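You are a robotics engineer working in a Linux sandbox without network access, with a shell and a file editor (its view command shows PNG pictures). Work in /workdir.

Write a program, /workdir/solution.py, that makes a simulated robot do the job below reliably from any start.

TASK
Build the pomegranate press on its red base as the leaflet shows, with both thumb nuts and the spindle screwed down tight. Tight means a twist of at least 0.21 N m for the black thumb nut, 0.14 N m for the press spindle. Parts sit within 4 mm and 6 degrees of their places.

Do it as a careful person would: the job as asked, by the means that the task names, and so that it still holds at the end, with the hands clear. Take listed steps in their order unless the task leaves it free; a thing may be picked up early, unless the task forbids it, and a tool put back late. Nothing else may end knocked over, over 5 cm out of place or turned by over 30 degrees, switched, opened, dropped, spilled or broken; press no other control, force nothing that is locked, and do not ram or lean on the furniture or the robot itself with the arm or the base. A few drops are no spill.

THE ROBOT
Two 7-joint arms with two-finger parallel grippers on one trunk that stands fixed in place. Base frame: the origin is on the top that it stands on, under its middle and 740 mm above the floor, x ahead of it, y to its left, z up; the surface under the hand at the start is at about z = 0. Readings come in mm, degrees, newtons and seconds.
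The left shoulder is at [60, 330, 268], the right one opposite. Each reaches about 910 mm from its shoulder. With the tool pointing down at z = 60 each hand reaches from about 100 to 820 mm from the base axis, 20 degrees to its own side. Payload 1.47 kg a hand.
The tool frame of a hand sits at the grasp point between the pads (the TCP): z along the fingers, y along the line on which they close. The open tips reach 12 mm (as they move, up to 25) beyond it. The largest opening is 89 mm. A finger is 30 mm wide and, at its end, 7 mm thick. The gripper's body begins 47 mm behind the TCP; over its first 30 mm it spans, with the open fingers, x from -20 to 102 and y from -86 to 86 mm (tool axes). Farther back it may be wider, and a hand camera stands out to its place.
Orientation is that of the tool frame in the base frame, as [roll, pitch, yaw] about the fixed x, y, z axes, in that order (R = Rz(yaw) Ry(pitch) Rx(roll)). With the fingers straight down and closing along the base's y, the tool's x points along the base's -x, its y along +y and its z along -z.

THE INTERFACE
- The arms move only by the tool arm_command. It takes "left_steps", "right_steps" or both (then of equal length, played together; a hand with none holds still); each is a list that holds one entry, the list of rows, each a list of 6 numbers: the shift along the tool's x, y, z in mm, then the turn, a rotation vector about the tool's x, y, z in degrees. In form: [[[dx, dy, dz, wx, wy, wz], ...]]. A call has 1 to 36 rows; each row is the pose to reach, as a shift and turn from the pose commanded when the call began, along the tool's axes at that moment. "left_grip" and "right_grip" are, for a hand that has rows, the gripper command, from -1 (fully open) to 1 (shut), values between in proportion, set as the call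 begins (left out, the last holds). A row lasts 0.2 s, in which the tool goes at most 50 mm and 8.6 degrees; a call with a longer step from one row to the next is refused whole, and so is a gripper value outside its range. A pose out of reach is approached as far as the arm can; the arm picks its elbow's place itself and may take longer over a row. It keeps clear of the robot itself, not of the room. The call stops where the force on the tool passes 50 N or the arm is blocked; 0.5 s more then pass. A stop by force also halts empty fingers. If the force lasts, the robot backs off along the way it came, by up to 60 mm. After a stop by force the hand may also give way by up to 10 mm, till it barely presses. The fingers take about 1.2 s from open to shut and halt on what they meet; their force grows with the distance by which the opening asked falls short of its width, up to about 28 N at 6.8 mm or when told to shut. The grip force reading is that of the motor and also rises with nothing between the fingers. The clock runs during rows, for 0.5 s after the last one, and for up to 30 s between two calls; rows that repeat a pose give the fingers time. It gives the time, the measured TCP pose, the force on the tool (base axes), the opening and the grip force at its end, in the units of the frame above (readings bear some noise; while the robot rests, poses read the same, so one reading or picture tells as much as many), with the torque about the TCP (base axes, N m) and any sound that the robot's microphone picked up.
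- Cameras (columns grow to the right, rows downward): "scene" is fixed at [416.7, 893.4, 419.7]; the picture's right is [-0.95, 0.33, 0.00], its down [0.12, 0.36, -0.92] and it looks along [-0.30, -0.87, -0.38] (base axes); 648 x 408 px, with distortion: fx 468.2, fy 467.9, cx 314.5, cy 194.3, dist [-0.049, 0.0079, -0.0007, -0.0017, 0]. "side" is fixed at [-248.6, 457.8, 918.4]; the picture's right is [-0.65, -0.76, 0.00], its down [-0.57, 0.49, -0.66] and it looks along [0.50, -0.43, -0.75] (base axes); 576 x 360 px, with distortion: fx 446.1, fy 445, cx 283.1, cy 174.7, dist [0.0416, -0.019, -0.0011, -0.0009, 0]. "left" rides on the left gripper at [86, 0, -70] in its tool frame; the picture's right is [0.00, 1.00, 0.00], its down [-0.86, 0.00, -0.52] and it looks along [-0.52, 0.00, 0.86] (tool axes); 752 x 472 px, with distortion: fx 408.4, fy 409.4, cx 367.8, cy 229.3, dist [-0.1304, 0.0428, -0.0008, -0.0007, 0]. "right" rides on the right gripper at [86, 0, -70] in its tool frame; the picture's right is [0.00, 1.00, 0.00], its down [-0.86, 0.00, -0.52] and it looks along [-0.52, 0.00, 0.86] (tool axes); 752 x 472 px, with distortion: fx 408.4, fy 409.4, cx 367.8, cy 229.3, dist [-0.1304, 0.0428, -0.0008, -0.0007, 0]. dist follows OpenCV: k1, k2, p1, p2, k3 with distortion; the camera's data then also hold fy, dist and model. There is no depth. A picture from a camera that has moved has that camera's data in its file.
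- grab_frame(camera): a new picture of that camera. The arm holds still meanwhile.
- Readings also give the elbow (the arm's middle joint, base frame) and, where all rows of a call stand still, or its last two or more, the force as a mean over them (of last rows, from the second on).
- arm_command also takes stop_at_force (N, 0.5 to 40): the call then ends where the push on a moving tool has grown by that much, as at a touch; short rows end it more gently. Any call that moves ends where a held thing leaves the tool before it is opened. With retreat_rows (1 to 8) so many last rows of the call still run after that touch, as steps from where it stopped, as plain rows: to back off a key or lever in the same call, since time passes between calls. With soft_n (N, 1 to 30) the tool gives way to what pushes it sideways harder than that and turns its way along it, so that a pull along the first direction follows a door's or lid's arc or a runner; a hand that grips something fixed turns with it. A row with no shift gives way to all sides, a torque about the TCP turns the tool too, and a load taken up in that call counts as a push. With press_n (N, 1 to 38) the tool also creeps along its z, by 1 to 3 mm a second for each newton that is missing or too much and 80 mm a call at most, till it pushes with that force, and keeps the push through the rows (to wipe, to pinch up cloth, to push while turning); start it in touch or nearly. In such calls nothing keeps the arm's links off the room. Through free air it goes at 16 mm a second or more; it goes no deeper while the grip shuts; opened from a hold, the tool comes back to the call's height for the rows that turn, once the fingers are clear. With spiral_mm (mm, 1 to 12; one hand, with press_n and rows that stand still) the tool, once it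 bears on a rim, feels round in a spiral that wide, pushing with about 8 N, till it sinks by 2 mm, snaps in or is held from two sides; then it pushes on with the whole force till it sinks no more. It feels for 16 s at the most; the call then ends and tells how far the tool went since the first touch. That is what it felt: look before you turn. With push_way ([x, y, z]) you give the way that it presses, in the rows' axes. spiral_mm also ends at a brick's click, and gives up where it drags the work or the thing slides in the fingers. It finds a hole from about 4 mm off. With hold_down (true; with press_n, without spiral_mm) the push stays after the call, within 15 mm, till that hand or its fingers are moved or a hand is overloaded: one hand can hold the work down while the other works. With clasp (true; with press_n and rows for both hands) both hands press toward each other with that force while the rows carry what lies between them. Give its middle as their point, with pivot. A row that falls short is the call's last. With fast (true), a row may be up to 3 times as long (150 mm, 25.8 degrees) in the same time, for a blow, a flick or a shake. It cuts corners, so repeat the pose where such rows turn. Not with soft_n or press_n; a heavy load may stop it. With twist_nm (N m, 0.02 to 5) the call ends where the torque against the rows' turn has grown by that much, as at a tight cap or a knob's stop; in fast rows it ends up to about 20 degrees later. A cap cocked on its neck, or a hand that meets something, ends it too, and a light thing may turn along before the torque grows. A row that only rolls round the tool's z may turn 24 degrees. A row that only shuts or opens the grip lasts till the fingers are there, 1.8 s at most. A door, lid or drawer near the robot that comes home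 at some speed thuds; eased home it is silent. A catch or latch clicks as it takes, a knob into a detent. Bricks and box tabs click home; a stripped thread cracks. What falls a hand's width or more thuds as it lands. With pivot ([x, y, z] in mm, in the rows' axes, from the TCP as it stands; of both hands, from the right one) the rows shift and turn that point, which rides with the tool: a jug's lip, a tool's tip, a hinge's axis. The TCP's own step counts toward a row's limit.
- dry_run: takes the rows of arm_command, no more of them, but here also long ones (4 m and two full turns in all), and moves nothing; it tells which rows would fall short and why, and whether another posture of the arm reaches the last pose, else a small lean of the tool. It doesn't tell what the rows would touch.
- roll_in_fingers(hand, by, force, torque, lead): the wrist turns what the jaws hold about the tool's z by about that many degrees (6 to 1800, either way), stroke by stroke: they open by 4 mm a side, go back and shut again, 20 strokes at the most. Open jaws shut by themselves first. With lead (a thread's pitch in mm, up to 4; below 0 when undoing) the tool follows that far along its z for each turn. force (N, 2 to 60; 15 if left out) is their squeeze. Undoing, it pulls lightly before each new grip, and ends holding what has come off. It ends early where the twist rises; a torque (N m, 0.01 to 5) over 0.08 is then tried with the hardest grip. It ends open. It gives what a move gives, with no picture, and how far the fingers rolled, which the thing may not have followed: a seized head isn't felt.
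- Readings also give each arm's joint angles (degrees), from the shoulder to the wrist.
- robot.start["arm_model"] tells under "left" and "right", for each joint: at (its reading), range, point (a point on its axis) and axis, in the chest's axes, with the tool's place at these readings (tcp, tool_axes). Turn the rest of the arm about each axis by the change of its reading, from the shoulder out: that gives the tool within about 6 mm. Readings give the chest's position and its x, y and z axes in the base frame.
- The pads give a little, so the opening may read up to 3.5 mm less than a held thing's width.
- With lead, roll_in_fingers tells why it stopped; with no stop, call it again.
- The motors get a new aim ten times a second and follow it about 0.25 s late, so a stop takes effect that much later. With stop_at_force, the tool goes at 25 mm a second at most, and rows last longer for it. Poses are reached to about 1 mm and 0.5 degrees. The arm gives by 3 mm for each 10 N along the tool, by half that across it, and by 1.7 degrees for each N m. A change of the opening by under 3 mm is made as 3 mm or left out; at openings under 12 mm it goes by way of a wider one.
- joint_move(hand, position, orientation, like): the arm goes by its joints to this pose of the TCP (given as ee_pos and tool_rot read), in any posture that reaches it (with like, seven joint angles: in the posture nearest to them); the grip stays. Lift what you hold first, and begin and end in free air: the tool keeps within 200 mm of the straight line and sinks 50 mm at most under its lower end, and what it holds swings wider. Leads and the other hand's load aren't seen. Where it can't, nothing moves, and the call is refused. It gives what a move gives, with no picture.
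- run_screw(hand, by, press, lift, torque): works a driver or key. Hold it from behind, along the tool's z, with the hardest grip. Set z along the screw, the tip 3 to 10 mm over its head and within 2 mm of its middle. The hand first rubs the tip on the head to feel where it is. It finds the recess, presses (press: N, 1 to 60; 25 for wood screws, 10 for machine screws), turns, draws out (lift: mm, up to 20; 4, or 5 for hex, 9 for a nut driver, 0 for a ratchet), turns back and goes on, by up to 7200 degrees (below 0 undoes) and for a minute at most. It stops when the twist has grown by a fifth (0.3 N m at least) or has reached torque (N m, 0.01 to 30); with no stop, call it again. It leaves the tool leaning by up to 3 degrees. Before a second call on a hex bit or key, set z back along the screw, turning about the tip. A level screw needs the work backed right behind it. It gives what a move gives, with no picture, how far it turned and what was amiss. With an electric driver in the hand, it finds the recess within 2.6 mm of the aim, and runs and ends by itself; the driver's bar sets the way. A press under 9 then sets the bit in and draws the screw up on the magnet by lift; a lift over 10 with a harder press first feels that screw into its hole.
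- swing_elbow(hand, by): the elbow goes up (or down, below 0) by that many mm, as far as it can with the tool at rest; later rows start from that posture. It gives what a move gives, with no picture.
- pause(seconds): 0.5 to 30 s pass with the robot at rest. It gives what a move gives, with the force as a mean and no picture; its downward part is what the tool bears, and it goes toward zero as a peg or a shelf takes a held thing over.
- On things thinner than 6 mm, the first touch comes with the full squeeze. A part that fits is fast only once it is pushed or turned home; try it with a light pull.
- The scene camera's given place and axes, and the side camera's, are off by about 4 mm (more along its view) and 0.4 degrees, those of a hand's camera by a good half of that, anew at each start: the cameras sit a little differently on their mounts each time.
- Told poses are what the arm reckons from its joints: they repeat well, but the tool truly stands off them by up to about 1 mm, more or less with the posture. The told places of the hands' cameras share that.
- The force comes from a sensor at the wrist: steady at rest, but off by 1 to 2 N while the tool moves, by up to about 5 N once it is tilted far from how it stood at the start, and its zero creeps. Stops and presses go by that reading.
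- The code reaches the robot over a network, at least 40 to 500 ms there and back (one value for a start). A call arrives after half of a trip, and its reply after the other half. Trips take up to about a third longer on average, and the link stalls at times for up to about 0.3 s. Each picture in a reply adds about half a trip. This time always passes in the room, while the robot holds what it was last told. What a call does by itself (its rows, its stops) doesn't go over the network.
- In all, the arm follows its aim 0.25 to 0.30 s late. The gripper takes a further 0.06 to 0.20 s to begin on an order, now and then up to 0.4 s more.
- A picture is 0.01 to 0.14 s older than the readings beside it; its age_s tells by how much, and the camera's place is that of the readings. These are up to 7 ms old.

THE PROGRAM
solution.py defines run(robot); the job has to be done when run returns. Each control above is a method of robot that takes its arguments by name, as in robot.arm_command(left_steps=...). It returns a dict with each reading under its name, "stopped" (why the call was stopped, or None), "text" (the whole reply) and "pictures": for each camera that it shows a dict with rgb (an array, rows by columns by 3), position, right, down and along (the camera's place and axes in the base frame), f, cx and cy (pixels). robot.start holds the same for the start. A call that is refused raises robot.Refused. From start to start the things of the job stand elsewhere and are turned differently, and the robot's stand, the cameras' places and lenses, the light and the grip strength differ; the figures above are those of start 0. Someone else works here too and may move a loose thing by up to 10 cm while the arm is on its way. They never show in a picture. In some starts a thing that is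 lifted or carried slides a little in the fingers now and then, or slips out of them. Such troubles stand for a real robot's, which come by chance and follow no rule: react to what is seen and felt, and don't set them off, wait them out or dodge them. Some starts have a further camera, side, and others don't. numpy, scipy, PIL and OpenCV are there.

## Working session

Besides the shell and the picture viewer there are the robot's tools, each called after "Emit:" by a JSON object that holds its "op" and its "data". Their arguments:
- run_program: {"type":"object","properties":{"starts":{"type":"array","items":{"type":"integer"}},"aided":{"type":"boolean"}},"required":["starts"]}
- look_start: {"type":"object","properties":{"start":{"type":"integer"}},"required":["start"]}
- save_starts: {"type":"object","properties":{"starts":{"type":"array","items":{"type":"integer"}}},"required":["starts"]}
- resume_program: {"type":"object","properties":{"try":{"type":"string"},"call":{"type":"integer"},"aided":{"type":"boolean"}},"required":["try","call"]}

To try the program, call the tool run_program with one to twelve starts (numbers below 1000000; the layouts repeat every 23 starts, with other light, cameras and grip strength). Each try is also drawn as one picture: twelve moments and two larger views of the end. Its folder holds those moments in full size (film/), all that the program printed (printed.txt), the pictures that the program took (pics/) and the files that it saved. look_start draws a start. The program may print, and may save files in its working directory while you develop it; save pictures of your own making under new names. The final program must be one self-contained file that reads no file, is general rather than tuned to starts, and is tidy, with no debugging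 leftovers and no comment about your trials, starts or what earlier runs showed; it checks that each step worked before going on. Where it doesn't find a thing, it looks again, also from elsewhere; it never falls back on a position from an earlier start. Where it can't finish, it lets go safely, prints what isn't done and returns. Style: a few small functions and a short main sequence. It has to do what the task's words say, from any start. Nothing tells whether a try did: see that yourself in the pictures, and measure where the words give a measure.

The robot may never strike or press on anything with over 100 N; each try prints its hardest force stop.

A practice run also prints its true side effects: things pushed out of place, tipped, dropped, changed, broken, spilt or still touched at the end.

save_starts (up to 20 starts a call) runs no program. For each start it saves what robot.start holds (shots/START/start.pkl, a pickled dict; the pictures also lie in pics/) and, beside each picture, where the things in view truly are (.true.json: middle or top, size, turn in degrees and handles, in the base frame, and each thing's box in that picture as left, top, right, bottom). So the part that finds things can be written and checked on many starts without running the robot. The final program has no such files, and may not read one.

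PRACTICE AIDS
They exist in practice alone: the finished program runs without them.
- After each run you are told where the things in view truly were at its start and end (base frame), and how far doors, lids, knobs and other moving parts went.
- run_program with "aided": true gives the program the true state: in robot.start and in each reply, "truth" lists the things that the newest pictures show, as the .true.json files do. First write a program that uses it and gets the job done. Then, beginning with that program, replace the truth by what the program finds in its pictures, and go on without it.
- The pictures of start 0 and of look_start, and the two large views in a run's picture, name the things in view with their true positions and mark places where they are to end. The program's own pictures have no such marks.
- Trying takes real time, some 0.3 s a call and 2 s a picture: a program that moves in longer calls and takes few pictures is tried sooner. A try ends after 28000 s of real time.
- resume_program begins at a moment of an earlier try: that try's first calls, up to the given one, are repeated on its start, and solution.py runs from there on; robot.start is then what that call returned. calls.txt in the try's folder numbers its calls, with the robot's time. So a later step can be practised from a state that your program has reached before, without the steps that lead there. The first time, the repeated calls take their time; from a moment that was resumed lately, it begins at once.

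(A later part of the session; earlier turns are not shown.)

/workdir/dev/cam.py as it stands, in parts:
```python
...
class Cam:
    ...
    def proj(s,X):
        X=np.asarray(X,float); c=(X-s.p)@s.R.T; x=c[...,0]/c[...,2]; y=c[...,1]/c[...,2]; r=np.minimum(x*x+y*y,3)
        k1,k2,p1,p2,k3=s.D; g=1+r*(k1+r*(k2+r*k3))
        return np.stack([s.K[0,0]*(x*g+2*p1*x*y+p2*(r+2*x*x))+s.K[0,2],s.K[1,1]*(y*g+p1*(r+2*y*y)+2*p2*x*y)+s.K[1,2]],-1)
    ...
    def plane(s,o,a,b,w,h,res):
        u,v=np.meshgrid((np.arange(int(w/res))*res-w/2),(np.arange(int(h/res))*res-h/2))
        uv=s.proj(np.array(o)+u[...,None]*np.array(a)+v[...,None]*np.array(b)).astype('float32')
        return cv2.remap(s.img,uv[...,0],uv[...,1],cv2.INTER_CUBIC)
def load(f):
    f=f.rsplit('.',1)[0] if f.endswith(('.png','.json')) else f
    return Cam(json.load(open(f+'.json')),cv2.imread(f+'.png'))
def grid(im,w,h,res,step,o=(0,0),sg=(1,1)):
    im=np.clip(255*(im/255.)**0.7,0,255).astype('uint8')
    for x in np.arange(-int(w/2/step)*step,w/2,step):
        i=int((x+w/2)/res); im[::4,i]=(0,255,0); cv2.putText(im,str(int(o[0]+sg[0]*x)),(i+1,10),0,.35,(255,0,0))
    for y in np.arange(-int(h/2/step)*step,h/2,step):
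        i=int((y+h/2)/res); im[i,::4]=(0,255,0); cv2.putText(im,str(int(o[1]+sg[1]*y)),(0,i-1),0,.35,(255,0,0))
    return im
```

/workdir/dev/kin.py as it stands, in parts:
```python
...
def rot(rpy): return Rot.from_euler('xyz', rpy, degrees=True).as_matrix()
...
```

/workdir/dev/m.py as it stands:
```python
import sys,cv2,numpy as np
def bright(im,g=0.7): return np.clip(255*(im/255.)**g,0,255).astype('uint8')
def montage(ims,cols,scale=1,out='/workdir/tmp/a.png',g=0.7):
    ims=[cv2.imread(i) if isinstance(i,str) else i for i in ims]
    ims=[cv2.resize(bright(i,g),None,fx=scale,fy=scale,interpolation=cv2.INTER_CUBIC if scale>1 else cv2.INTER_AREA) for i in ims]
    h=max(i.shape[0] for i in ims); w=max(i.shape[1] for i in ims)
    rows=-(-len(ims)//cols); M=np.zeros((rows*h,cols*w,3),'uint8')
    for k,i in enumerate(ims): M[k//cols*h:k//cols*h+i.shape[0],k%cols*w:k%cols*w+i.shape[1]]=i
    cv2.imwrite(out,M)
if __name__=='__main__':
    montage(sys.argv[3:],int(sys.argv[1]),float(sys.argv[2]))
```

View /workdir/tmp/a.png

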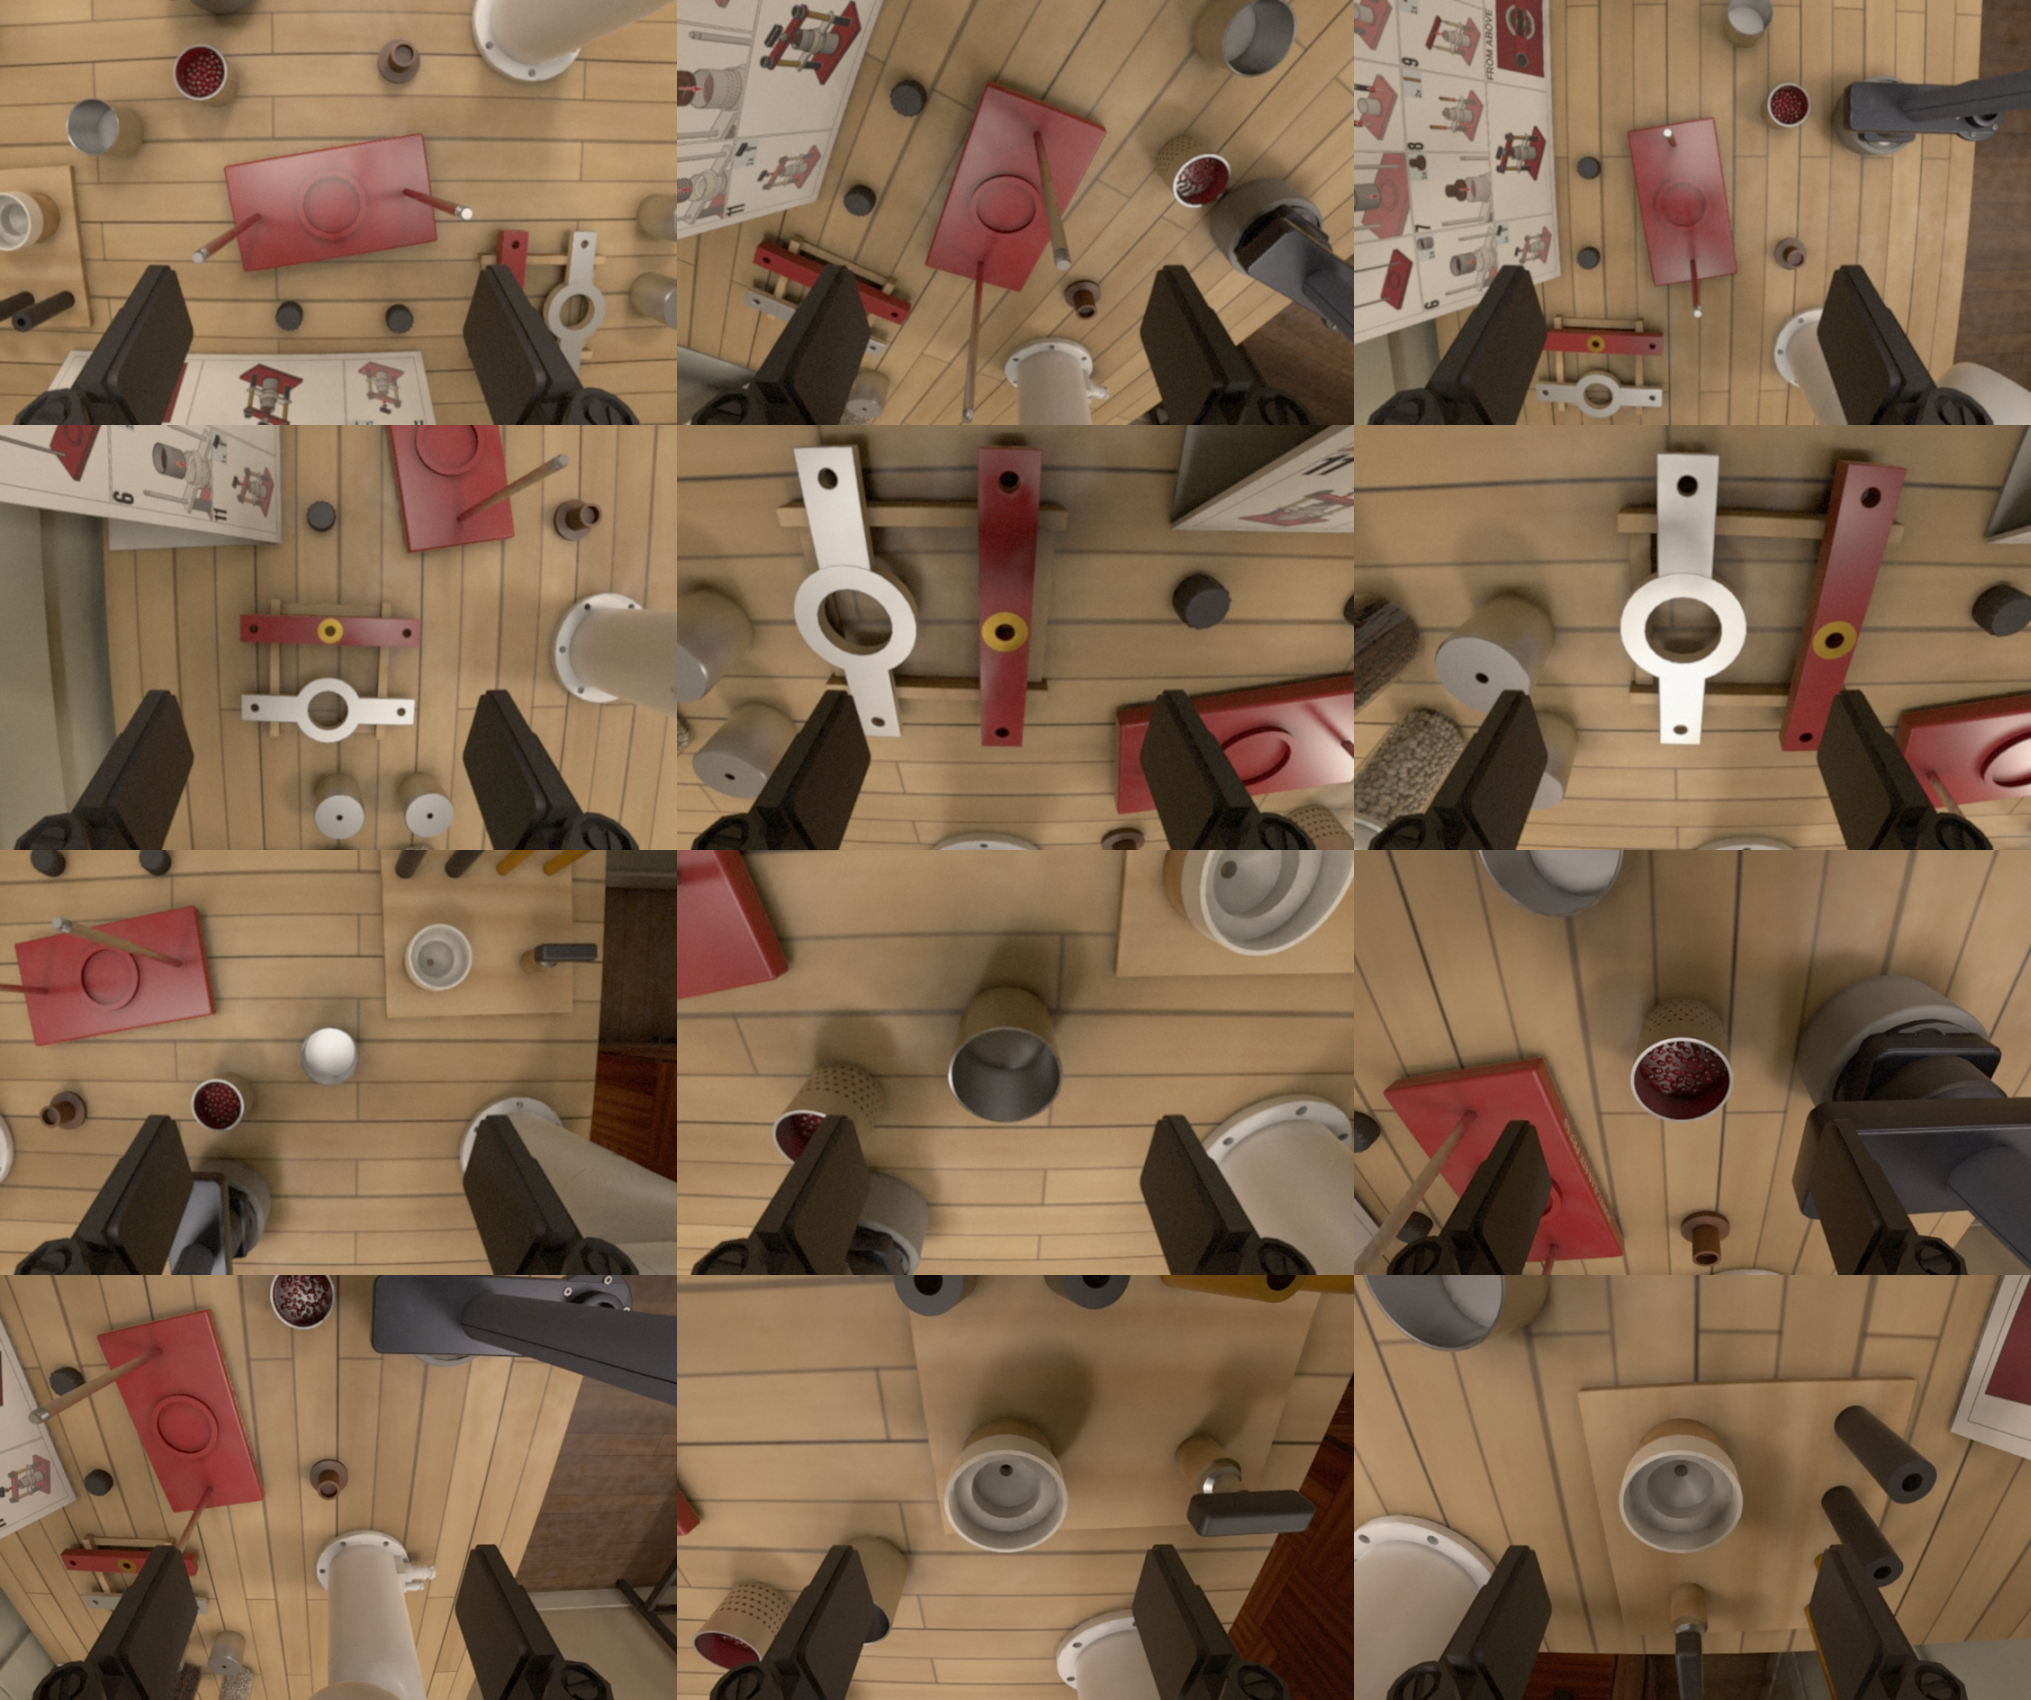

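```bash
cd /workdir; cat > dev/meas.py <<'E'
import sys,pickle; sys.path.insert(0,'/workdir/dev')
from cam import *
from m import montage
D=pickle.load(open('/workdir/runs/007_start15/log.pkl','rb')); L=D['log']
def C(i): return Cam(L[i]['pic'],np.ascontiguousarray(L[i]['pic']['rgb'][...,::-1]))
def top(i,o,yaw,w,h,res,step=10):
    a=np.radians(yaw); return grid(C(i).plane(o,[np.cos(a),np.sin(a),0],[np.sin(a),-np.cos(a),0],w,h,res),w,h,res,step)
def side(i,o,w,h,res,step=10):
    c=C(i); d=np.array(o,float)-c.p; d[2]=0; d/=np.linalg.norm(d)
    return grid(c.plane(o,[d[1],-d[0],0],[0,0,-1],w,h,res),w,h,res,step,(0,o[2]),(1,-1))
if __name__=='__main__':
    a=[top(18,[377,392,23],-2,200,80,.2),top(15,[375,307,28],-2,200,80,.2),top(0,[254,115,16],-81,240,130,.24)]
    b=[side(i,[254+s*78*np.cos(np.radians(-81)),115+s*78*np.sin(np.radians(-81)),180],30,60,.12,5) for i,s in ((3,1),(1,1),(1,-1),(4,1))]
    b=np.hstack(b)[:,:1000]
    c=np.hstack([top(41,[266,-221,56],0,70,70,.14),top(21,[173,-119,52],0,70,70,.14)])[:,:1000]
    d=np.hstack([top(36,[125,-9,50],0,70,70,.14),top(43,[271,-336,79],-88,70,70,.14)])[:,:1000]
    l=np.vstack([x[:,:1000] for x in a]); r=np.vstack([np.pad(x,((0,0),(0,1000-x.shape[1]),(0,0))) for x in (b,c,d)])
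    montage([l,r],2,1,g=1)
E
python3 dev/meas.py
```

```text
(no output)
```

View /workdir/tmp/a.png

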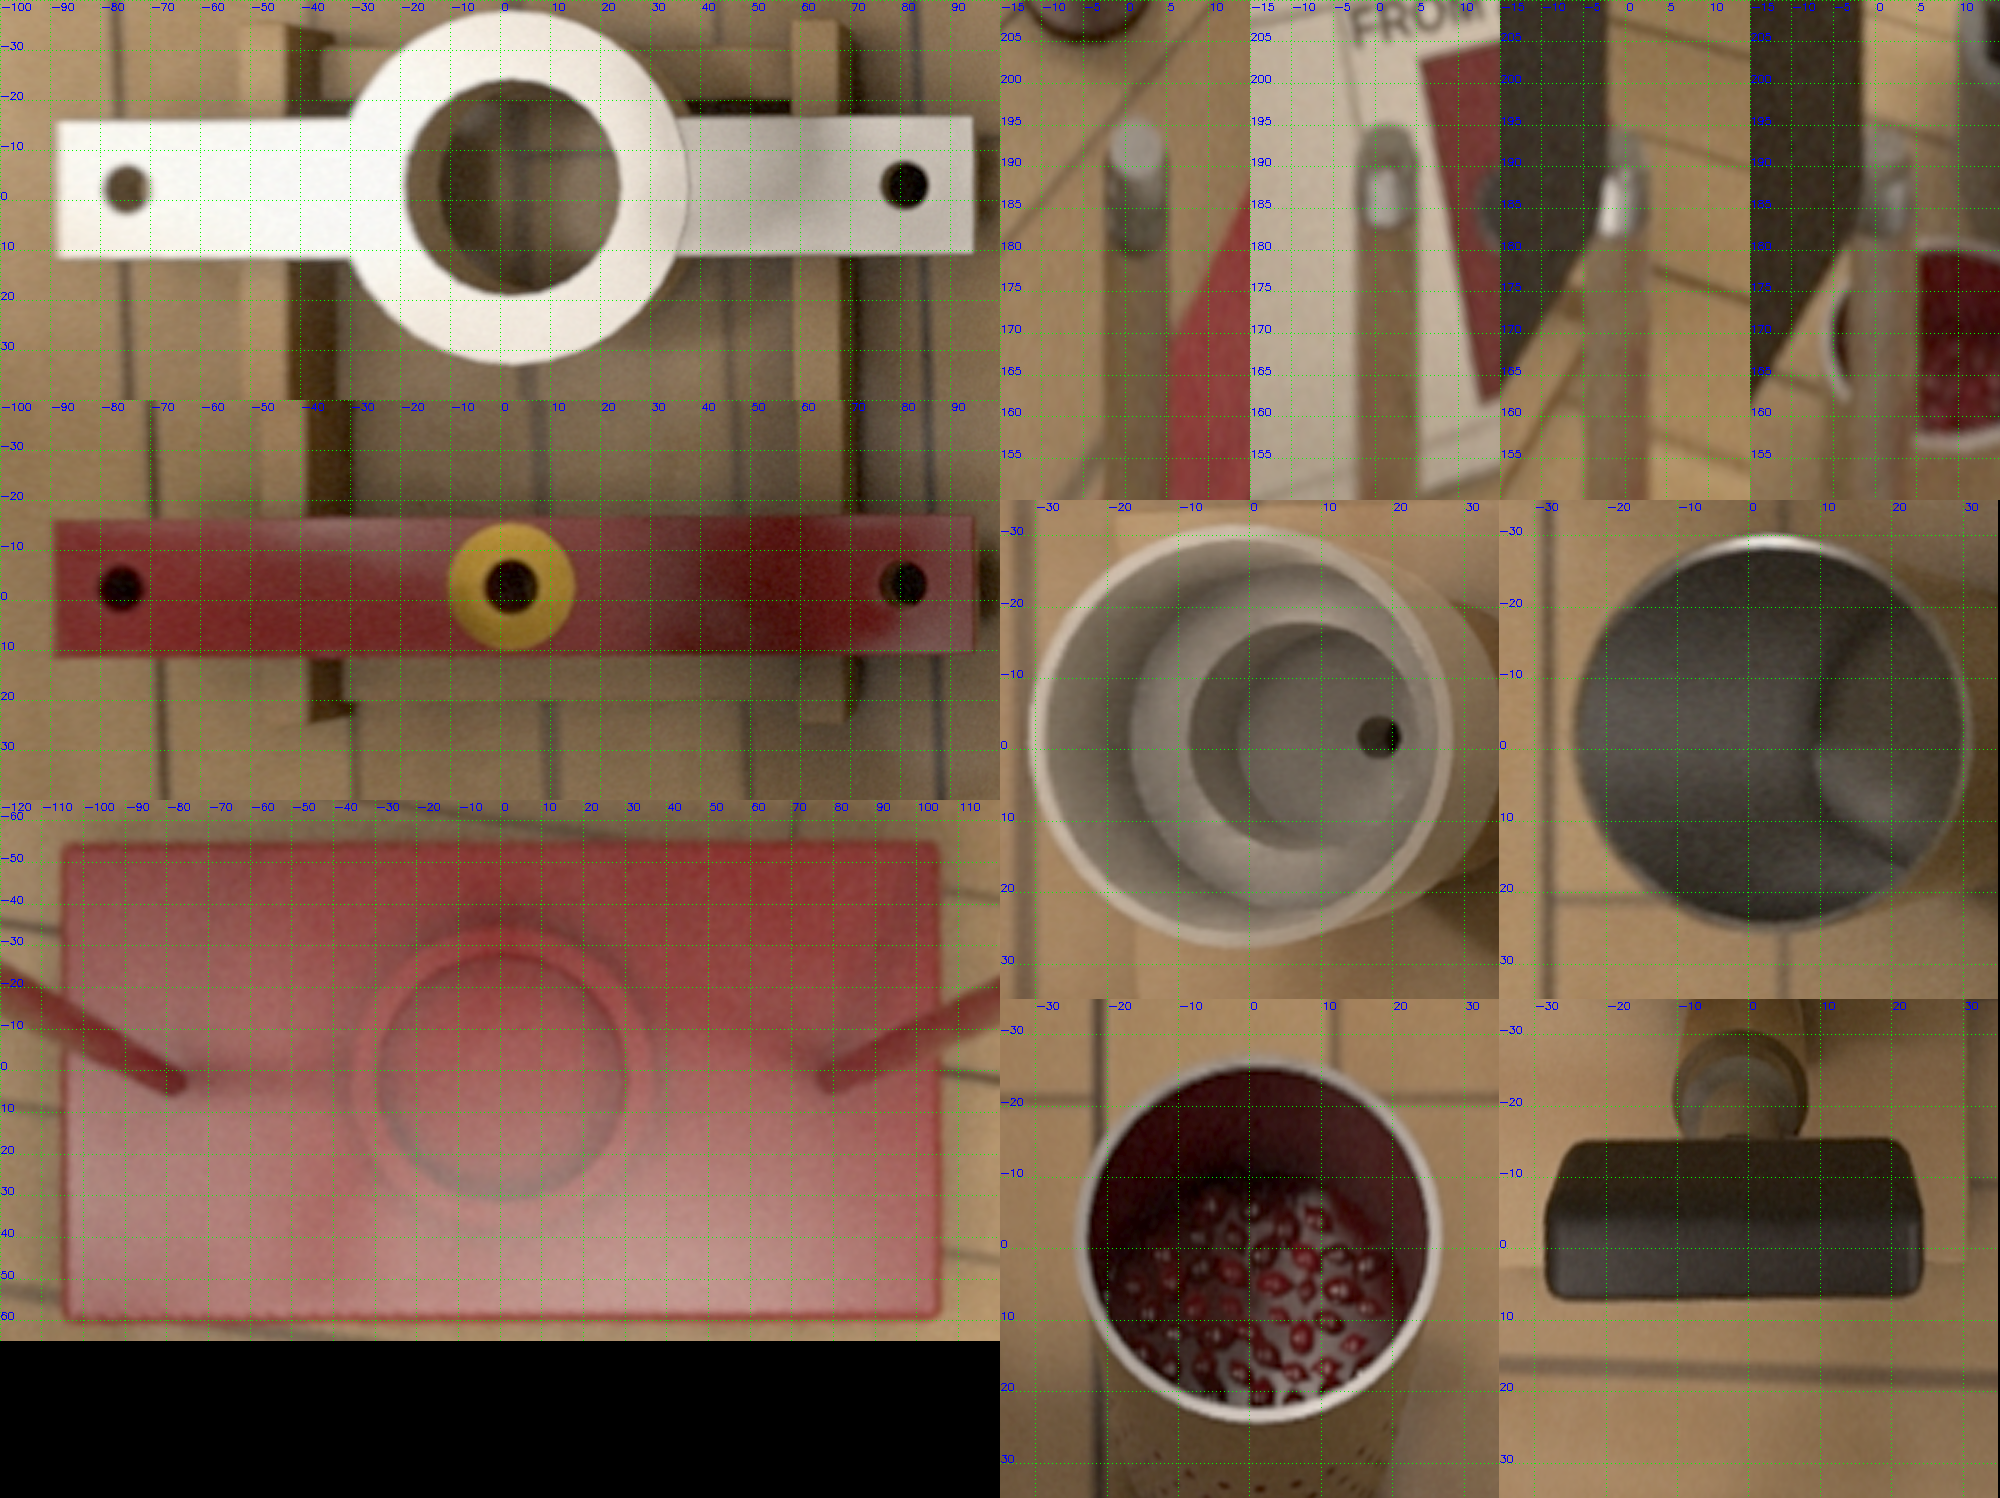

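```bash
cd /workdir; cat > dev/ba.py <<'E'
import sys,pickle; sys.path.insert(0,'/workdir/dev')
import numpy as np, cv2
from cam import Cam
from kin import rot, Rot
from m import montage
np.set_printoptions(precision=2,suppress=True,linewidth=200)
def pose(v):
    T=np.eye(4); T[:3,:3]=Rot.from_rotvec(v[3:],degrees=True).as_matrix(); T[:3,3]=v[:3]; return T
MOUNT=np.eye(4); a=np.arcsin(.517); MOUNT[:3,:3]=np.array([[0,1,0],[-np.cos(a),0,-np.sin(a)],[-np.sin(a),0,np.cos(a)]]).T; MOUNT[:3,3]=[86,0,-70]
def ring(r,z,x=0,n=40,a0=0,a1=360):
    a=np.radians(np.linspace(a0,a1,n,endpoint=False)); c,s=np.cos(a),np.sin(a)
    return np.c_[x+r*c,r*s,z+0*a,-s,c,0*a]
def line(a,b,n=12):
    a,b=np.array(a,float),np.array(b,float); t=(np.arange(n)[:,None]+.5)/n
    return np.c_[a+t*(b-a),np.tile((b-a)/np.linalg.norm(b-a),(n,1))]
def sides(eye,r,z0,z1,x=0,n=12):
    a=np.arctan2(eye[1],eye[0]-x); h=np.arccos(min(1,r/np.hypot(eye[1],eye[0]-x)))
    return np.vstack([line([x+r*np.cos(b),r*np.sin(b),z0],[x+r*np.cos(b),r*np.sin(b),z1],n) for b in (a-h,a+h)])
def near(eye,r,z,x=0,n=16,far=False,span=70):
    a=np.degrees(np.arctan2(eye[1],eye[0]-x))+180*far; return ring(r,z,x,n,a-span,a+span)
def box(eye,a,b,z0,z1,n=14):
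    o=[]
    for s in (-1,1):
        o.append(line([s*a,-b+4,z0 if s*eye[0]>a+8 else z1],[s*a,b-4,z0 if s*eye[0]>a+8 else z1],n))
        o.append(line([-a+4,s*b,z0 if s*eye[1]>b+8 else z1],[a-4,s*b,z0 if s*eye[1]>b+8 else z1],2*n))
    return np.vstack(o)
def base(eye,d):
    return np.vstack([box(eye,d['a'],d['b'],d['z0'],d['t'])]+[sides(eye,d['rod'],20,182,s*d['sp'],24) for s in(-1,1)]+[ring(d['tip'],d['top'],s*d['sp'],12) for s in(-1,1)]+[ring(d['ri'],d['rz'])])
class V:
    def __init__(s,e,mode):
        s.e=e; p=e['pic']; s.img=cv2.GaussianBlur(p['rgb'].astype('float32'),(0,0),.7)
        s.c=Cam(dict(p,position=[0,0,0],right=[1,0,0],down=[0,1,0],along=[0,0,1]))
        T=np.eye(4)
        if mode=='cam':
            T[:3,:3]=Rot.from_matrix(np.array([p['right'],p['down'],p['along']]).T).as_matrix(); T[:3,3]=p['position']; T=T@np.linalg.inv(MOUNT)
        else: T[:3,:3]=rot(e['rpy']); T[:3,3]=e['pos']
        s.tool=T; s.h=e['hand']
        m=np.ones((472,752),'uint8')
        for sg in (-1,1):
            P=np.array([[x,sg*y,z] for x in(-17,17) for y in(43,60) for z in (14,-30)]+[[17,sg*70,-40],[17,sg*40,-40]])
            cv2.fillConvexPoly(m,cv2.convexHull(s.c.proj((P-MOUNT[:3,3])@MOUNT[:3,:3]).astype('int32')),0)
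        m[:4]=m[-4:]=m[:,:4]=m[:,-4:]=0; s.m=m
def sample(img,uv): return cv2.remap(img,uv.astype('float32'),None,cv2.INTER_CUBIC)
def pix(v,T,F):
    X=F[:,:3]@T[:3,:3].T+T[:3,3]; u=v.c.proj(X); t=v.c.proj(X+.1*F[:,3:]@T[:3,:3].T)-u
    n=t[:,::-1]*[1,-1]; return u,n/np.linalg.norm(n,axis=1)[:,None],X[:,2]
def search(v,u,n,z,reach):
    t=np.arange(-reach-1,reach+1.01,.25); P=sample(v.img,u[:,None]+t[None,:,None]*n[:,None])
    g=np.linalg.norm(P[:,4:]-P[:,:-4],axis=2); t=t[2:-2]
    pk=(g[:,1:-1]>=g[:,2:])&(g[:,1:-1]>g[:,:-2])
    k=np.argmax(pk*g[:,1:-1]*np.exp(-(t[1:-1]/reach)**2),1)+1; i=np.arange(len(k))
    a,b,c=g[i,k-1],g[i,k],g[i,k+1]; off=t[k]+.125*(a-c)/np.minimum(a-2*b+c,-1e-6)
    ok=cv2.remap(v.m,u[None].astype('float32'),None,cv2.INTER_NEAREST)[0]*pk[i,k-1]*(z>20)
    return np.clip(off,-reach,reach),ok*b*b/(b*b+36)
def solve(x,terms,sig,reaches=(8,6,4,3,2,2,1.5,1.5)):
    x0=x.copy(); x=x.copy()
    for reach in reaches:
        O=terms(x); U=[pix(v,T,F) for v,T,F in O]; S=[search(o[0],*u,reach) for o,u in zip(O,U)]
        u=np.vstack([a[0] for a in U]); n=np.vstack([a[1] for a in U]); r=np.concatenate([s[0] for s in S]); w=np.concatenate([s[1] for s in S])
        J=np.stack([((np.vstack([pix(*o)[0] for o in terms(x+1e-3*e)])-u)*n).sum(1)*1e3 for e in np.eye(len(x))],1)
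        J=np.where(np.abs(J)>200,0,J); d=np.zeros(len(x))
        for _ in range(6):
            W=w/(1+((r-J@d)/(reach/4))**2)
            d=np.linalg.solve(J.T@(J*W[:,None])+np.diag(1/sig**2),J.T@(W*r)+(x0-x)/sig**2)
        x+=d
    e=r-J@d
    return x,np.sqrt((W*e*e).sum()/W.sum()),np.sqrt(np.diag(np.linalg.inv(J.T@(J*W[:,None])+np.diag(1/sig**2))))
def draw(v,T,F,crop=None):
    im=np.ascontiguousarray(v.e['pic']['rgb'][...,::-1]); u=pix(v,T,F)[0]
    im=cv2.resize(im,None,fx=3,fy=3,interpolation=cv2.INTER_CUBIC)
    for a in (u+.5)*3-.5:
        if np.abs(a).max()<1e4: cv2.circle(im,(int(round(a[0])),int(round(a[1]))),1,(0,255,0),-1)
    if crop:
        c=(np.median(u,0)*3).astype(int); im=np.pad(im,((crop,crop),(crop,crop),(0,0)))[c[1]:c[1]+2*crop,c[0]:c[0]+2*crop]
    return im
if __name__=='__main__':
  for run in ('007_start15','007_start10'):
    D=pickle.load(open(f'/workdir/runs/{run}/log.pkl','rb')); L=D['log']; t=D['truth']['red press base'][0]
    d0=dict(a=105,b=57.5,t=15,z0=0.5,rod=4,sp=78,tip=3,top=194,ri=29.3,rz=21); K=list(d0)
    for mode in ('cam','ee'):
      for h in ('left','right'):
        vs=[V(e,mode) for e in L if e['tag']=='base' and e['hand']==h]
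        def terms(x,vs=vs):
            B=pose([x[0],x[1],x[2],0,0,x[3]]); d=dict(zip(K,x[10:])); o=[]
            for v in vs:
                T=np.linalg.inv(v.tool@pose(x[4:10])@MOUNT)@B; o.append((v,T,base(np.linalg.inv(T)[:3,3],d)))
            return o
        x=np.r_[t['centre'][:2],0,t['yaw'],np.zeros(6),list(d0.values())]
        x,rms,sd=solve(x,terms,np.r_[5,5,1,3,3,3,3,.5,.5,.5,.3,.3,2,1,.5,.5,.5,.5,1,2])
        print(run,mode,h,'rms',round(rms,3),x[:4],x[4:10],dict(zip(K,x[10:].round(1).tolist())))
        out=[]
        for v in vs:
            y,_,_=solve(x[:4],lambda y:terms(np.r_[y,x[4:]],[v]),np.array([5,5,.01,3]),(3,2,1.5)); out.append((y-x[:4])[[0,1,3]])
        print('   ',np.array(out).T.round(2).tolist())
    montage([draw(*o,crop=450) for o in terms(x)[:6]],3,.7)
E
time python3 dev/ba.py
```

```text
007_start15 cam left rms 0.308 [253.77 115.87   3.18 -80.68] [ 1.53  1.02 -5.66 -0.03 -0.08 -0.18] {'a': 104.5, 'b': 56.5, 't': 16.8, 'z0': 1.8, 'rod': 3.9, 'sp': 79.8, 'tip': 3.1, 'top': 194.3, 'ri': 29.7, 'rz': 21.4}
    [[0.02, -0.14, -0.04, -0.07, 0.01, -0.01, -0.03, 0.08], [0.07, -0.12, -0.04, 0.3, 0.11, -0.04, -0.5, -0.18], [0.05, 0.2, -0.01, -0.11, 0.18, 0.02, 0.04, -0.13]]
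007_start15 cam right rms 0.277 [252.66 115.51   1.35 -80.77] [ 2.78  1.8  -3.3  -0.12  0.04 -0.03] {'a': 105.1, 'b': 57.4, 't': 17.2, 'z0': 2.9, 'rod': 3.9, 'sp': 78.2, 'tip': 3.0, 'top': 193.9, 'ri': 30.7, 'rz': 16.6}
    [[0.02, -0.12, 0.0, 0.09, -0.23, -0.13, -0.05, 0.04], [0.1, -0.09, -0.04, 0.02, 0.02, -0.06, -0.09, -0.36], [0.01, 0.2, -0.03, -0.03, -0.14, -0.05, -0.03, -0.01]]
007_start15 ee left rms 0.324 [254.19 115.23   3.33 -80.7 ] [ 0.72  1.15 -5.34 -0.04 -0.03 -0.06] {'a': 104.6, 'b': 56.5, 't': 16.9, 'z0': 1.9, 'rod': 3.9, 'sp': 79.7, 'tip': 3.0, 'top': 194.3, 'ri': 29.7, 'rz': 21.5}
    [[-0.02, -0.5, 0.08, -0.17, 0.04, -0.04, 0.0, 0.22], [-0.05, 0.02, -0.01, 0.41, 0.14, -0.05, -0.17, -0.74], [0.01, 0.17, -0.13, -0.17, 0.2, 0.02, 0.02, -0.14]]
007_start15 ee right rms 0.275 [253.35 115.01   0.65 -80.9 ] [ 2.42  1.9  -3.24 -0.15  0.03  0.16] {'a': 105.1, 'b': 57.4, 't': 16.9, 'z0': 2.8, 'rod': 3.9, 'sp': 78.2, 'tip': 3.0, 'top': 193.8, 'ri': 30.6, 'rz': 16.3}
    [[0.08, 0.07, -0.15, -0.4, -0.08, 0.11, -0.01, 0.09], [-0.18, -0.09, 0.34, 0.44, -0.09, 0.15, -0.26, 0.15], [0.06, 0.07, 0.0, 0.01, -0.2, 0.02, -0.0, -0.05]]
007_start10 cam left rms 0.338 [375.22 128.97   0.57 -89.64] [ 4.4  -0.33 -5.02 -0.17  0.24 -0.12] {'a': 105.0, 'b': 56.9, 't': 16.8, 'z0': 1.3, 'rod': 3.8, 'sp': 78.3, 'tip': 3.1, 'top': 194.0, 'ri': 32.3, 'rz': 18.1}
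    [[-0.03, 0.03, 0.24, -0.37, -0.0, 0.06, -0.02, 0.06], [-0.02, -0.04, 0.16, 0.3, -0.02, 0.06, 0.21, 0.15], [0.02, 0.03, 0.06, -0.08, -0.01, 0.04, -0.03, 0.0]]
007_start10 cam right rms 0.309 [375.39 129.08   0.69 -89.67] [ 1.4  -0.79  0.14 -0.05  0.33 -0.01] {'a': 105.3, 'b': 56.7, 't': 18.2, 'z0': 1.2, 'rod': 3.9, 'sp': 78.9, 'tip': 3.2, 'top': 193.9, 'ri': 32.6, 'rz': 19.1}
    [[-0.0, -0.08, 0.09, -0.06, -0.06, -0.03, 0.1], [0.44, 0.04, -0.26, 0.15, -0.04, 0.04, -0.1], [-0.17, -0.03, -0.07, -0.03, 0.03, -0.05, -0.0]]
007_start10 ee left rms 0.33 [375.02 129.81   0.84 -89.54] [ 4.17 -0.52 -4.76 -0.17  0.18 -0.17] {'a': 105.0, 'b': 56.8, 't': 17.1, 'z0': 1.4, 'rod': 3.8, 'sp': 78.4, 'tip': 3.0, 'top': 194.0, 'ri': 32.3, 'rz': 18.4}
    [[0.06, -0.2, 0.11, -0.17, -0.11, -0.08, -0.07, 0.22], [0.05, 0.01, 0.02, 0.2, -0.03, -0.08, -0.1, 0.01], [-0.07, 0.05, 0.01, -0.05, -0.03, 0.09, -0.07, 0.04]]
007_start10 ee right rms 0.303 [374.68 129.77   1.09 -89.9 ] [ 0.32 -0.48  0.9  -0.06  0.31  0.24] {'a': 105.1, 'b': 56.9, 't': 16.7, 'z0': 1.2, 'rod': 3.8, 'sp': 78.5, 'tip': 3.0, 'top': 194.2, 'ri': 32.4, 'rz': 18.3}
    [[-0.01, -0.1, 0.28, -0.06, 0.08, -0.19, 0.03], [-0.08, -0.01, -0.19, 0.32, -0.1, -0.13, 0.03], [0.03, -0.03, -0.09, -0.15, 0.01, -0.01, -0.01]]
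real	0m24.977s
user	0m22.326s
sys	0m0.937s
```

```bash
cd /workdir; cat > dev/fing.py <<'E'
from ba import *
def tip(w): return 12+np.sqrt(55**2-(35.465+(w-88.9)/2)**2)-42.04
def fing(w):
    z=tip(w); o=[]
    for s in (-1,1):
        y=s*w/2; Y=s*(w/2+6.5)
        o+=[line([15,y,z],[15,Y,z],5),line([15,y,z],[-15,y,z],20),line([15,Y,z],[15,Y,z-38],20),line([15,y,z],[15,y,z-38],20),line([-15,y,z],[-15,y,z-38],20)]
    return np.vstack(o)
if __name__=='__main__':
    L=pickle.load(open(f'/workdir/runs/007_start15/log.pkl','rb'))['log']
    ims=[]
    for i,m in ((21,[.72,1.15,-4.3,-.04,-.03,-.06]),(10,[.72,1.15,-4.3,-.04,-.03,-.06]),(41,[2.42,1.9,-3.24,-.15,.03,.16]),(33,[2.42,1.9,-3.24,-.15,.03,.16])):
        v=V(L[i],'ee'); im=draw(v,np.linalg.inv(pose(m)@MOUNT),fing(L[i]['w']))
        ims.append(im[780:,:1300] if i in(21,41) else im[700:1340,600:1600])
    montage(ims,2,.8,g=.5)
E
python3 dev/fing.py
```

```text
(no output)
```

View /workdir/tmp/a.png

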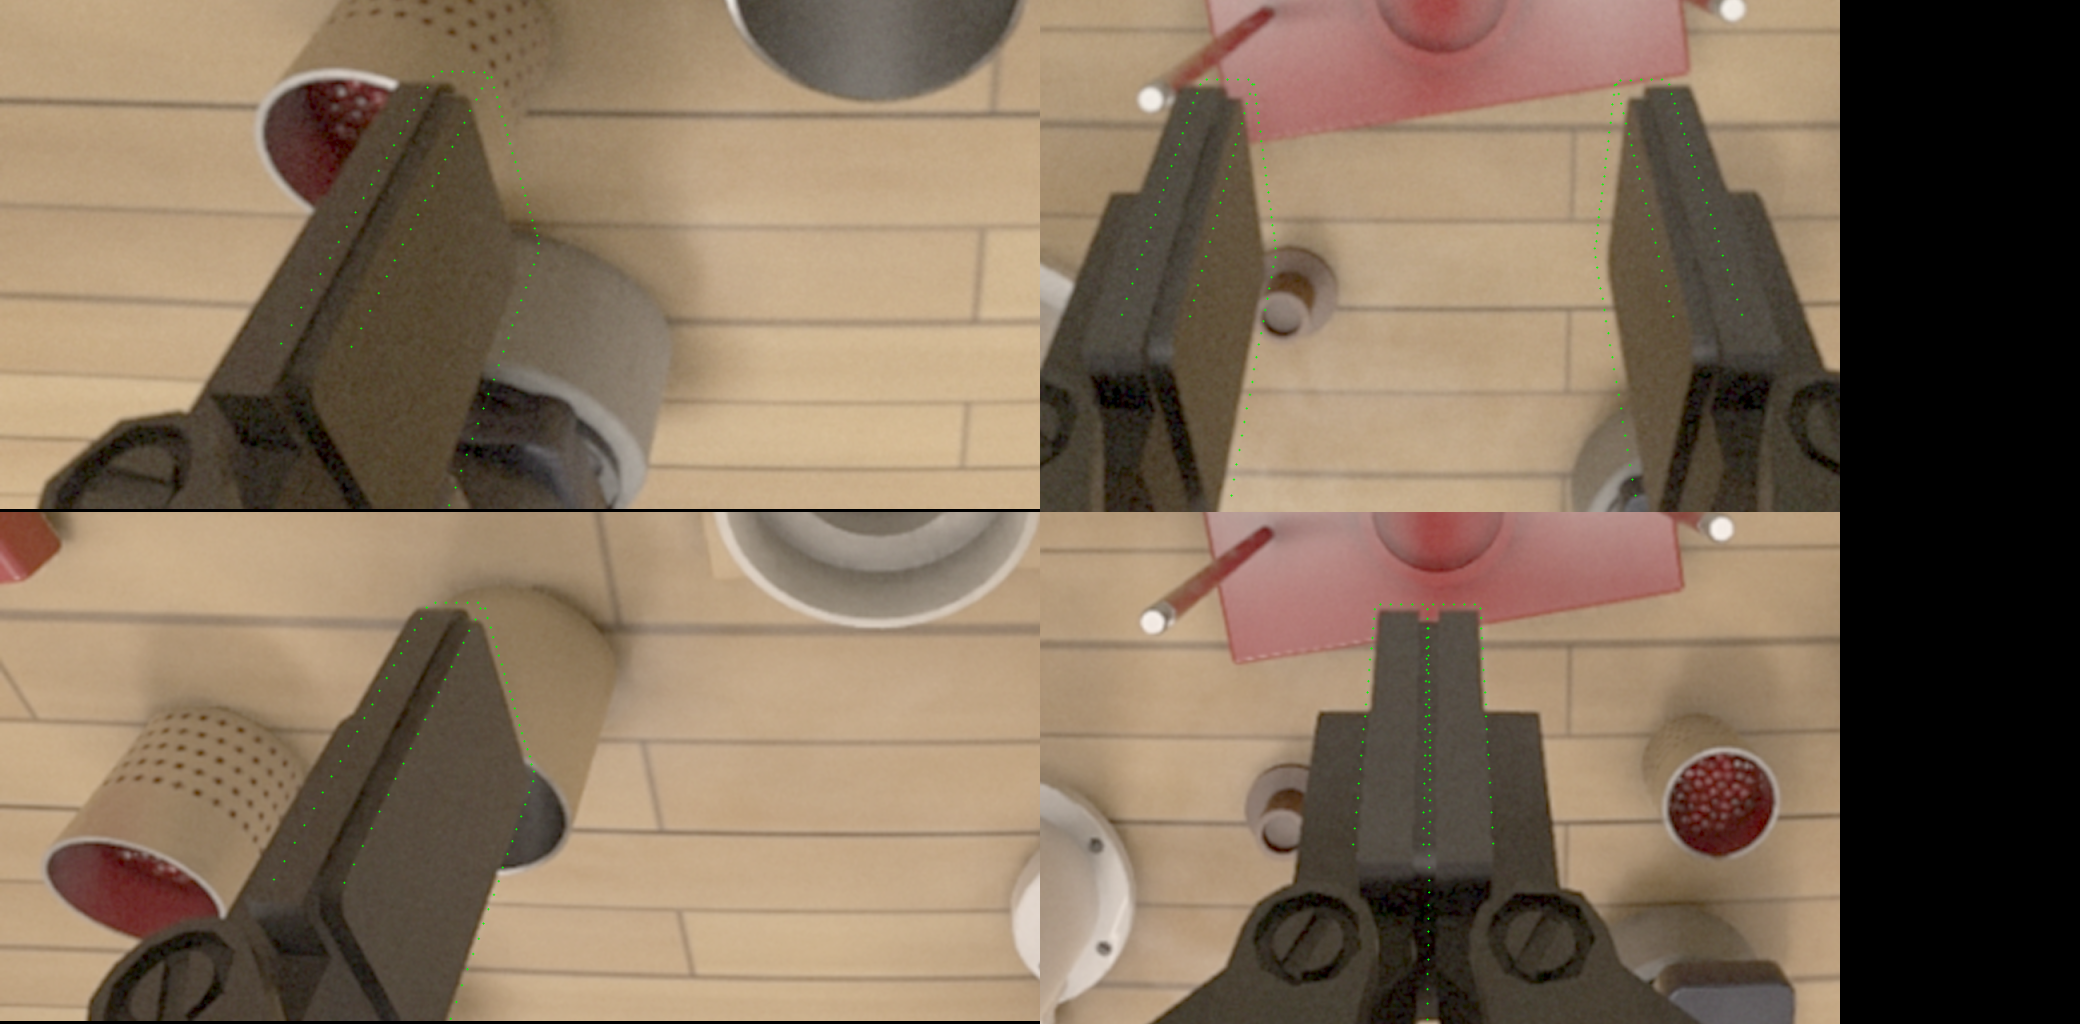

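```bash
cd /workdir; cat > dev/fing2.py <<'E'
from ba import *
import copy
def tip(w): return 12+np.sqrt(55**2-(35.465+(w-88.9)/2)**2)-42.04
def fing(w,d):
    z=tip(w); o=[]
    for s in (-1,1):
        y=s*(w/2+d['y0']); Y=s*(w/2+d['ft']); Yb=s*(w/2+d['yb'])
        o+=[line([d['xa'],y+2.5*s,z+d['za']],[d['xa'],Y-.7*s,z+d['za']],5),line([12,y,z+d['zb']],[-11,y,z+d['zb']],16),line([d['xa'],Y,z-3],[d['xa'],Y,z-16],12),
            line([-d['xp'],y,z-4],[-d['xp'],y,z-32],16),line([d['xb'],Yb,z-16],[d['xb'],Yb,z-32],10)]
    return np.vstack(o)
f0=dict(y0=0,ft=6.3,yb=13,xa=15,za=-.5,zb=-.5,xp=15,xb=7)
b0=dict(a=105,b=57.3,t=16.5,z0=1,rod=4,sp=78,tip=3,top=194,ri=29.3,rz=21)
if __name__=='__main__':
    sets=[]
    for run in ('007_start15','007_start10'):
        D=pickle.load(open(f'/workdir/runs/{run}/log.pkl','rb')); L=D['log']; t=D['truth']['red press base'][0]
        for h in ('left','right'):
            vs=[V(e,'ee') for e in L if e['tag']=='base' and e['hand']==h]
            fs=[V(e,'ee') for e in L if e['tag'] in('grip','base') and e['hand']==h and e['w']>40]
            for f in fs: f.m[4:-4,4:-4]=1
            m,rms,sd=solve(np.zeros(6),lambda x:[(f,np.linalg.inv(pose(x)@MOUNT),fing(f.e['w'],f0)) for f in fs[:3]],np.r_[3,3,3,.3,.3,.3],(25,20,12,8,4,2,2))
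            print(run,h,m,rms,sd)
            sets.append((vs,fs,np.r_[t['centre'][:2],0,t['yaw'],m]))
    def terms(x):
        f=dict(zip(f0,x[:8])); d=dict(zip(b0,x[8:18])); o=[]
        for k,(vs,fs,_) in enumerate(sets):
            y=x[18+10*k:28+10*k]; B=pose([y[0],y[1],y[2],0,0,y[3]]); M=pose(y[4:])@MOUNT
            for v in vs:
                T=np.linalg.inv(v.tool@M)@B; o.append((v,T,base(np.linalg.inv(T)[:3,3],d)[:-40]))
            for v in fs[::2]: o.append((v,np.linalg.inv(M),fing(v.e['w'],f)))
        return o
    x=np.concatenate([list(f0.values()),list(b0.values())]+[s[2] for s in sets])
    x,rms,sd=solve(x,terms,np.r_[[.5]*7,2,.3,.3,2,1,.5,.1,.5,.1,1,2,np.tile([5,5,.5,3,3,3,3,.5,.5,.5],4)],(6,4,3,2,1.5,1.5))
    print(rms,dict(zip(list(f0)+list(b0),x[:18].round(2).tolist()))); print(x[18:].reshape(4,10))
    f=dict(zip(f0,x[:8]))
    for vs,fs,_ in sets:
        for g in fs[:3]:
            m,rms,sd=solve(np.zeros(6),lambda x:[(g,np.linalg.inv(pose(x)@MOUNT),fing(g.e['w'],f))],np.r_[3,3,3,.3,.3,.3],(25,20,12,8,4,2,2)); print(m,round(rms,2))
E
time python3 dev/fing2.py
```

```text
007_start15 left [-4.98  0.92  1.8  -0.19  0.33  0.  ] 0.40516831593749075 [0.04 0.06 0.06 0.14 0.18 0.17]
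007_start15 right [-0.18  1.69 -1.92 -0.15  0.4  -0.03] 0.4191364948081621 [0.04 0.08 0.06 0.14 0.21 0.17]
007_start10 left [ 1.74  0.08 -2.66 -0.24  0.41  0.07] 0.42006024941439585 [0.04 0.08 0.06 0.13 0.2  0.17]
007_start10 right [-2.25 -0.75  3.72 -0.05  0.41  0.03] 0.4128387728658447 [0.05 0.07 0.06 0.13 0.2  0.17]
0.26470132721127876 {'y0': 0.16, 'ft': 7.05, 'yb': 13.83, 'xa': 15.39, 'za': -1.67, 'zb': -0.52, 'xp': 15.08, 'xb': 7.61, 'a': 104.58, 'b': 56.84, 't': 17.67, 'z0': 3.44, 'rod': 3.8, 'sp': 77.97, 'tip': 2.99, 'top': 193.96, 'ri': 29.3, 'rz': 21.0}
[[254.22 115.29   0.12 -80.79  -3.56   0.98   1.5   -0.1   -0.05  -0.02]
 [253.38 114.99  -0.12 -80.83   1.4    1.72  -2.21  -0.15   0.15   0.08]
 [375.03 129.81  -0.06 -89.8    3.23   0.14  -3.03  -0.13   0.15   0.12]
 [374.67 129.74  -0.21 -89.77  -0.84  -0.79   3.37  -0.09   0.24   0.1 ]]
[-3.56  0.98  1.46 -0.12  0.01 -0.  ] 0.2
[-3.52  0.97  1.47 -0.09 -0.02 -0.01] 0.2
[-3.53  1.    1.52 -0.09  0.02  0.02] 0.19
[ 1.38  1.75 -2.24 -0.11  0.06  0.14] 0.21
[ 1.37  1.72 -2.17 -0.15  0.06  0.07] 0.2
[ 1.39  1.71 -2.24 -0.1   0.07  0.07] 0.19
[ 3.23  0.1  -3.06 -0.17  0.04  0.06] 0.19
[ 3.25  0.17 -3.03 -0.08  0.03  0.12] 0.23
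[ 3.27  0.16 -3.   -0.12  0.08  0.08] 0.23
[-0.87 -0.8   3.38 -0.08  0.04  0.14] 0.22
[-0.83 -0.78  3.37 -0.06  0.09  0.13] 0.21
[-0.86 -0.78  3.42 -0.03  0.07  0.15] 0.22
real	0m30.910s
user	0m29.428s
sys	0m0.921s
```

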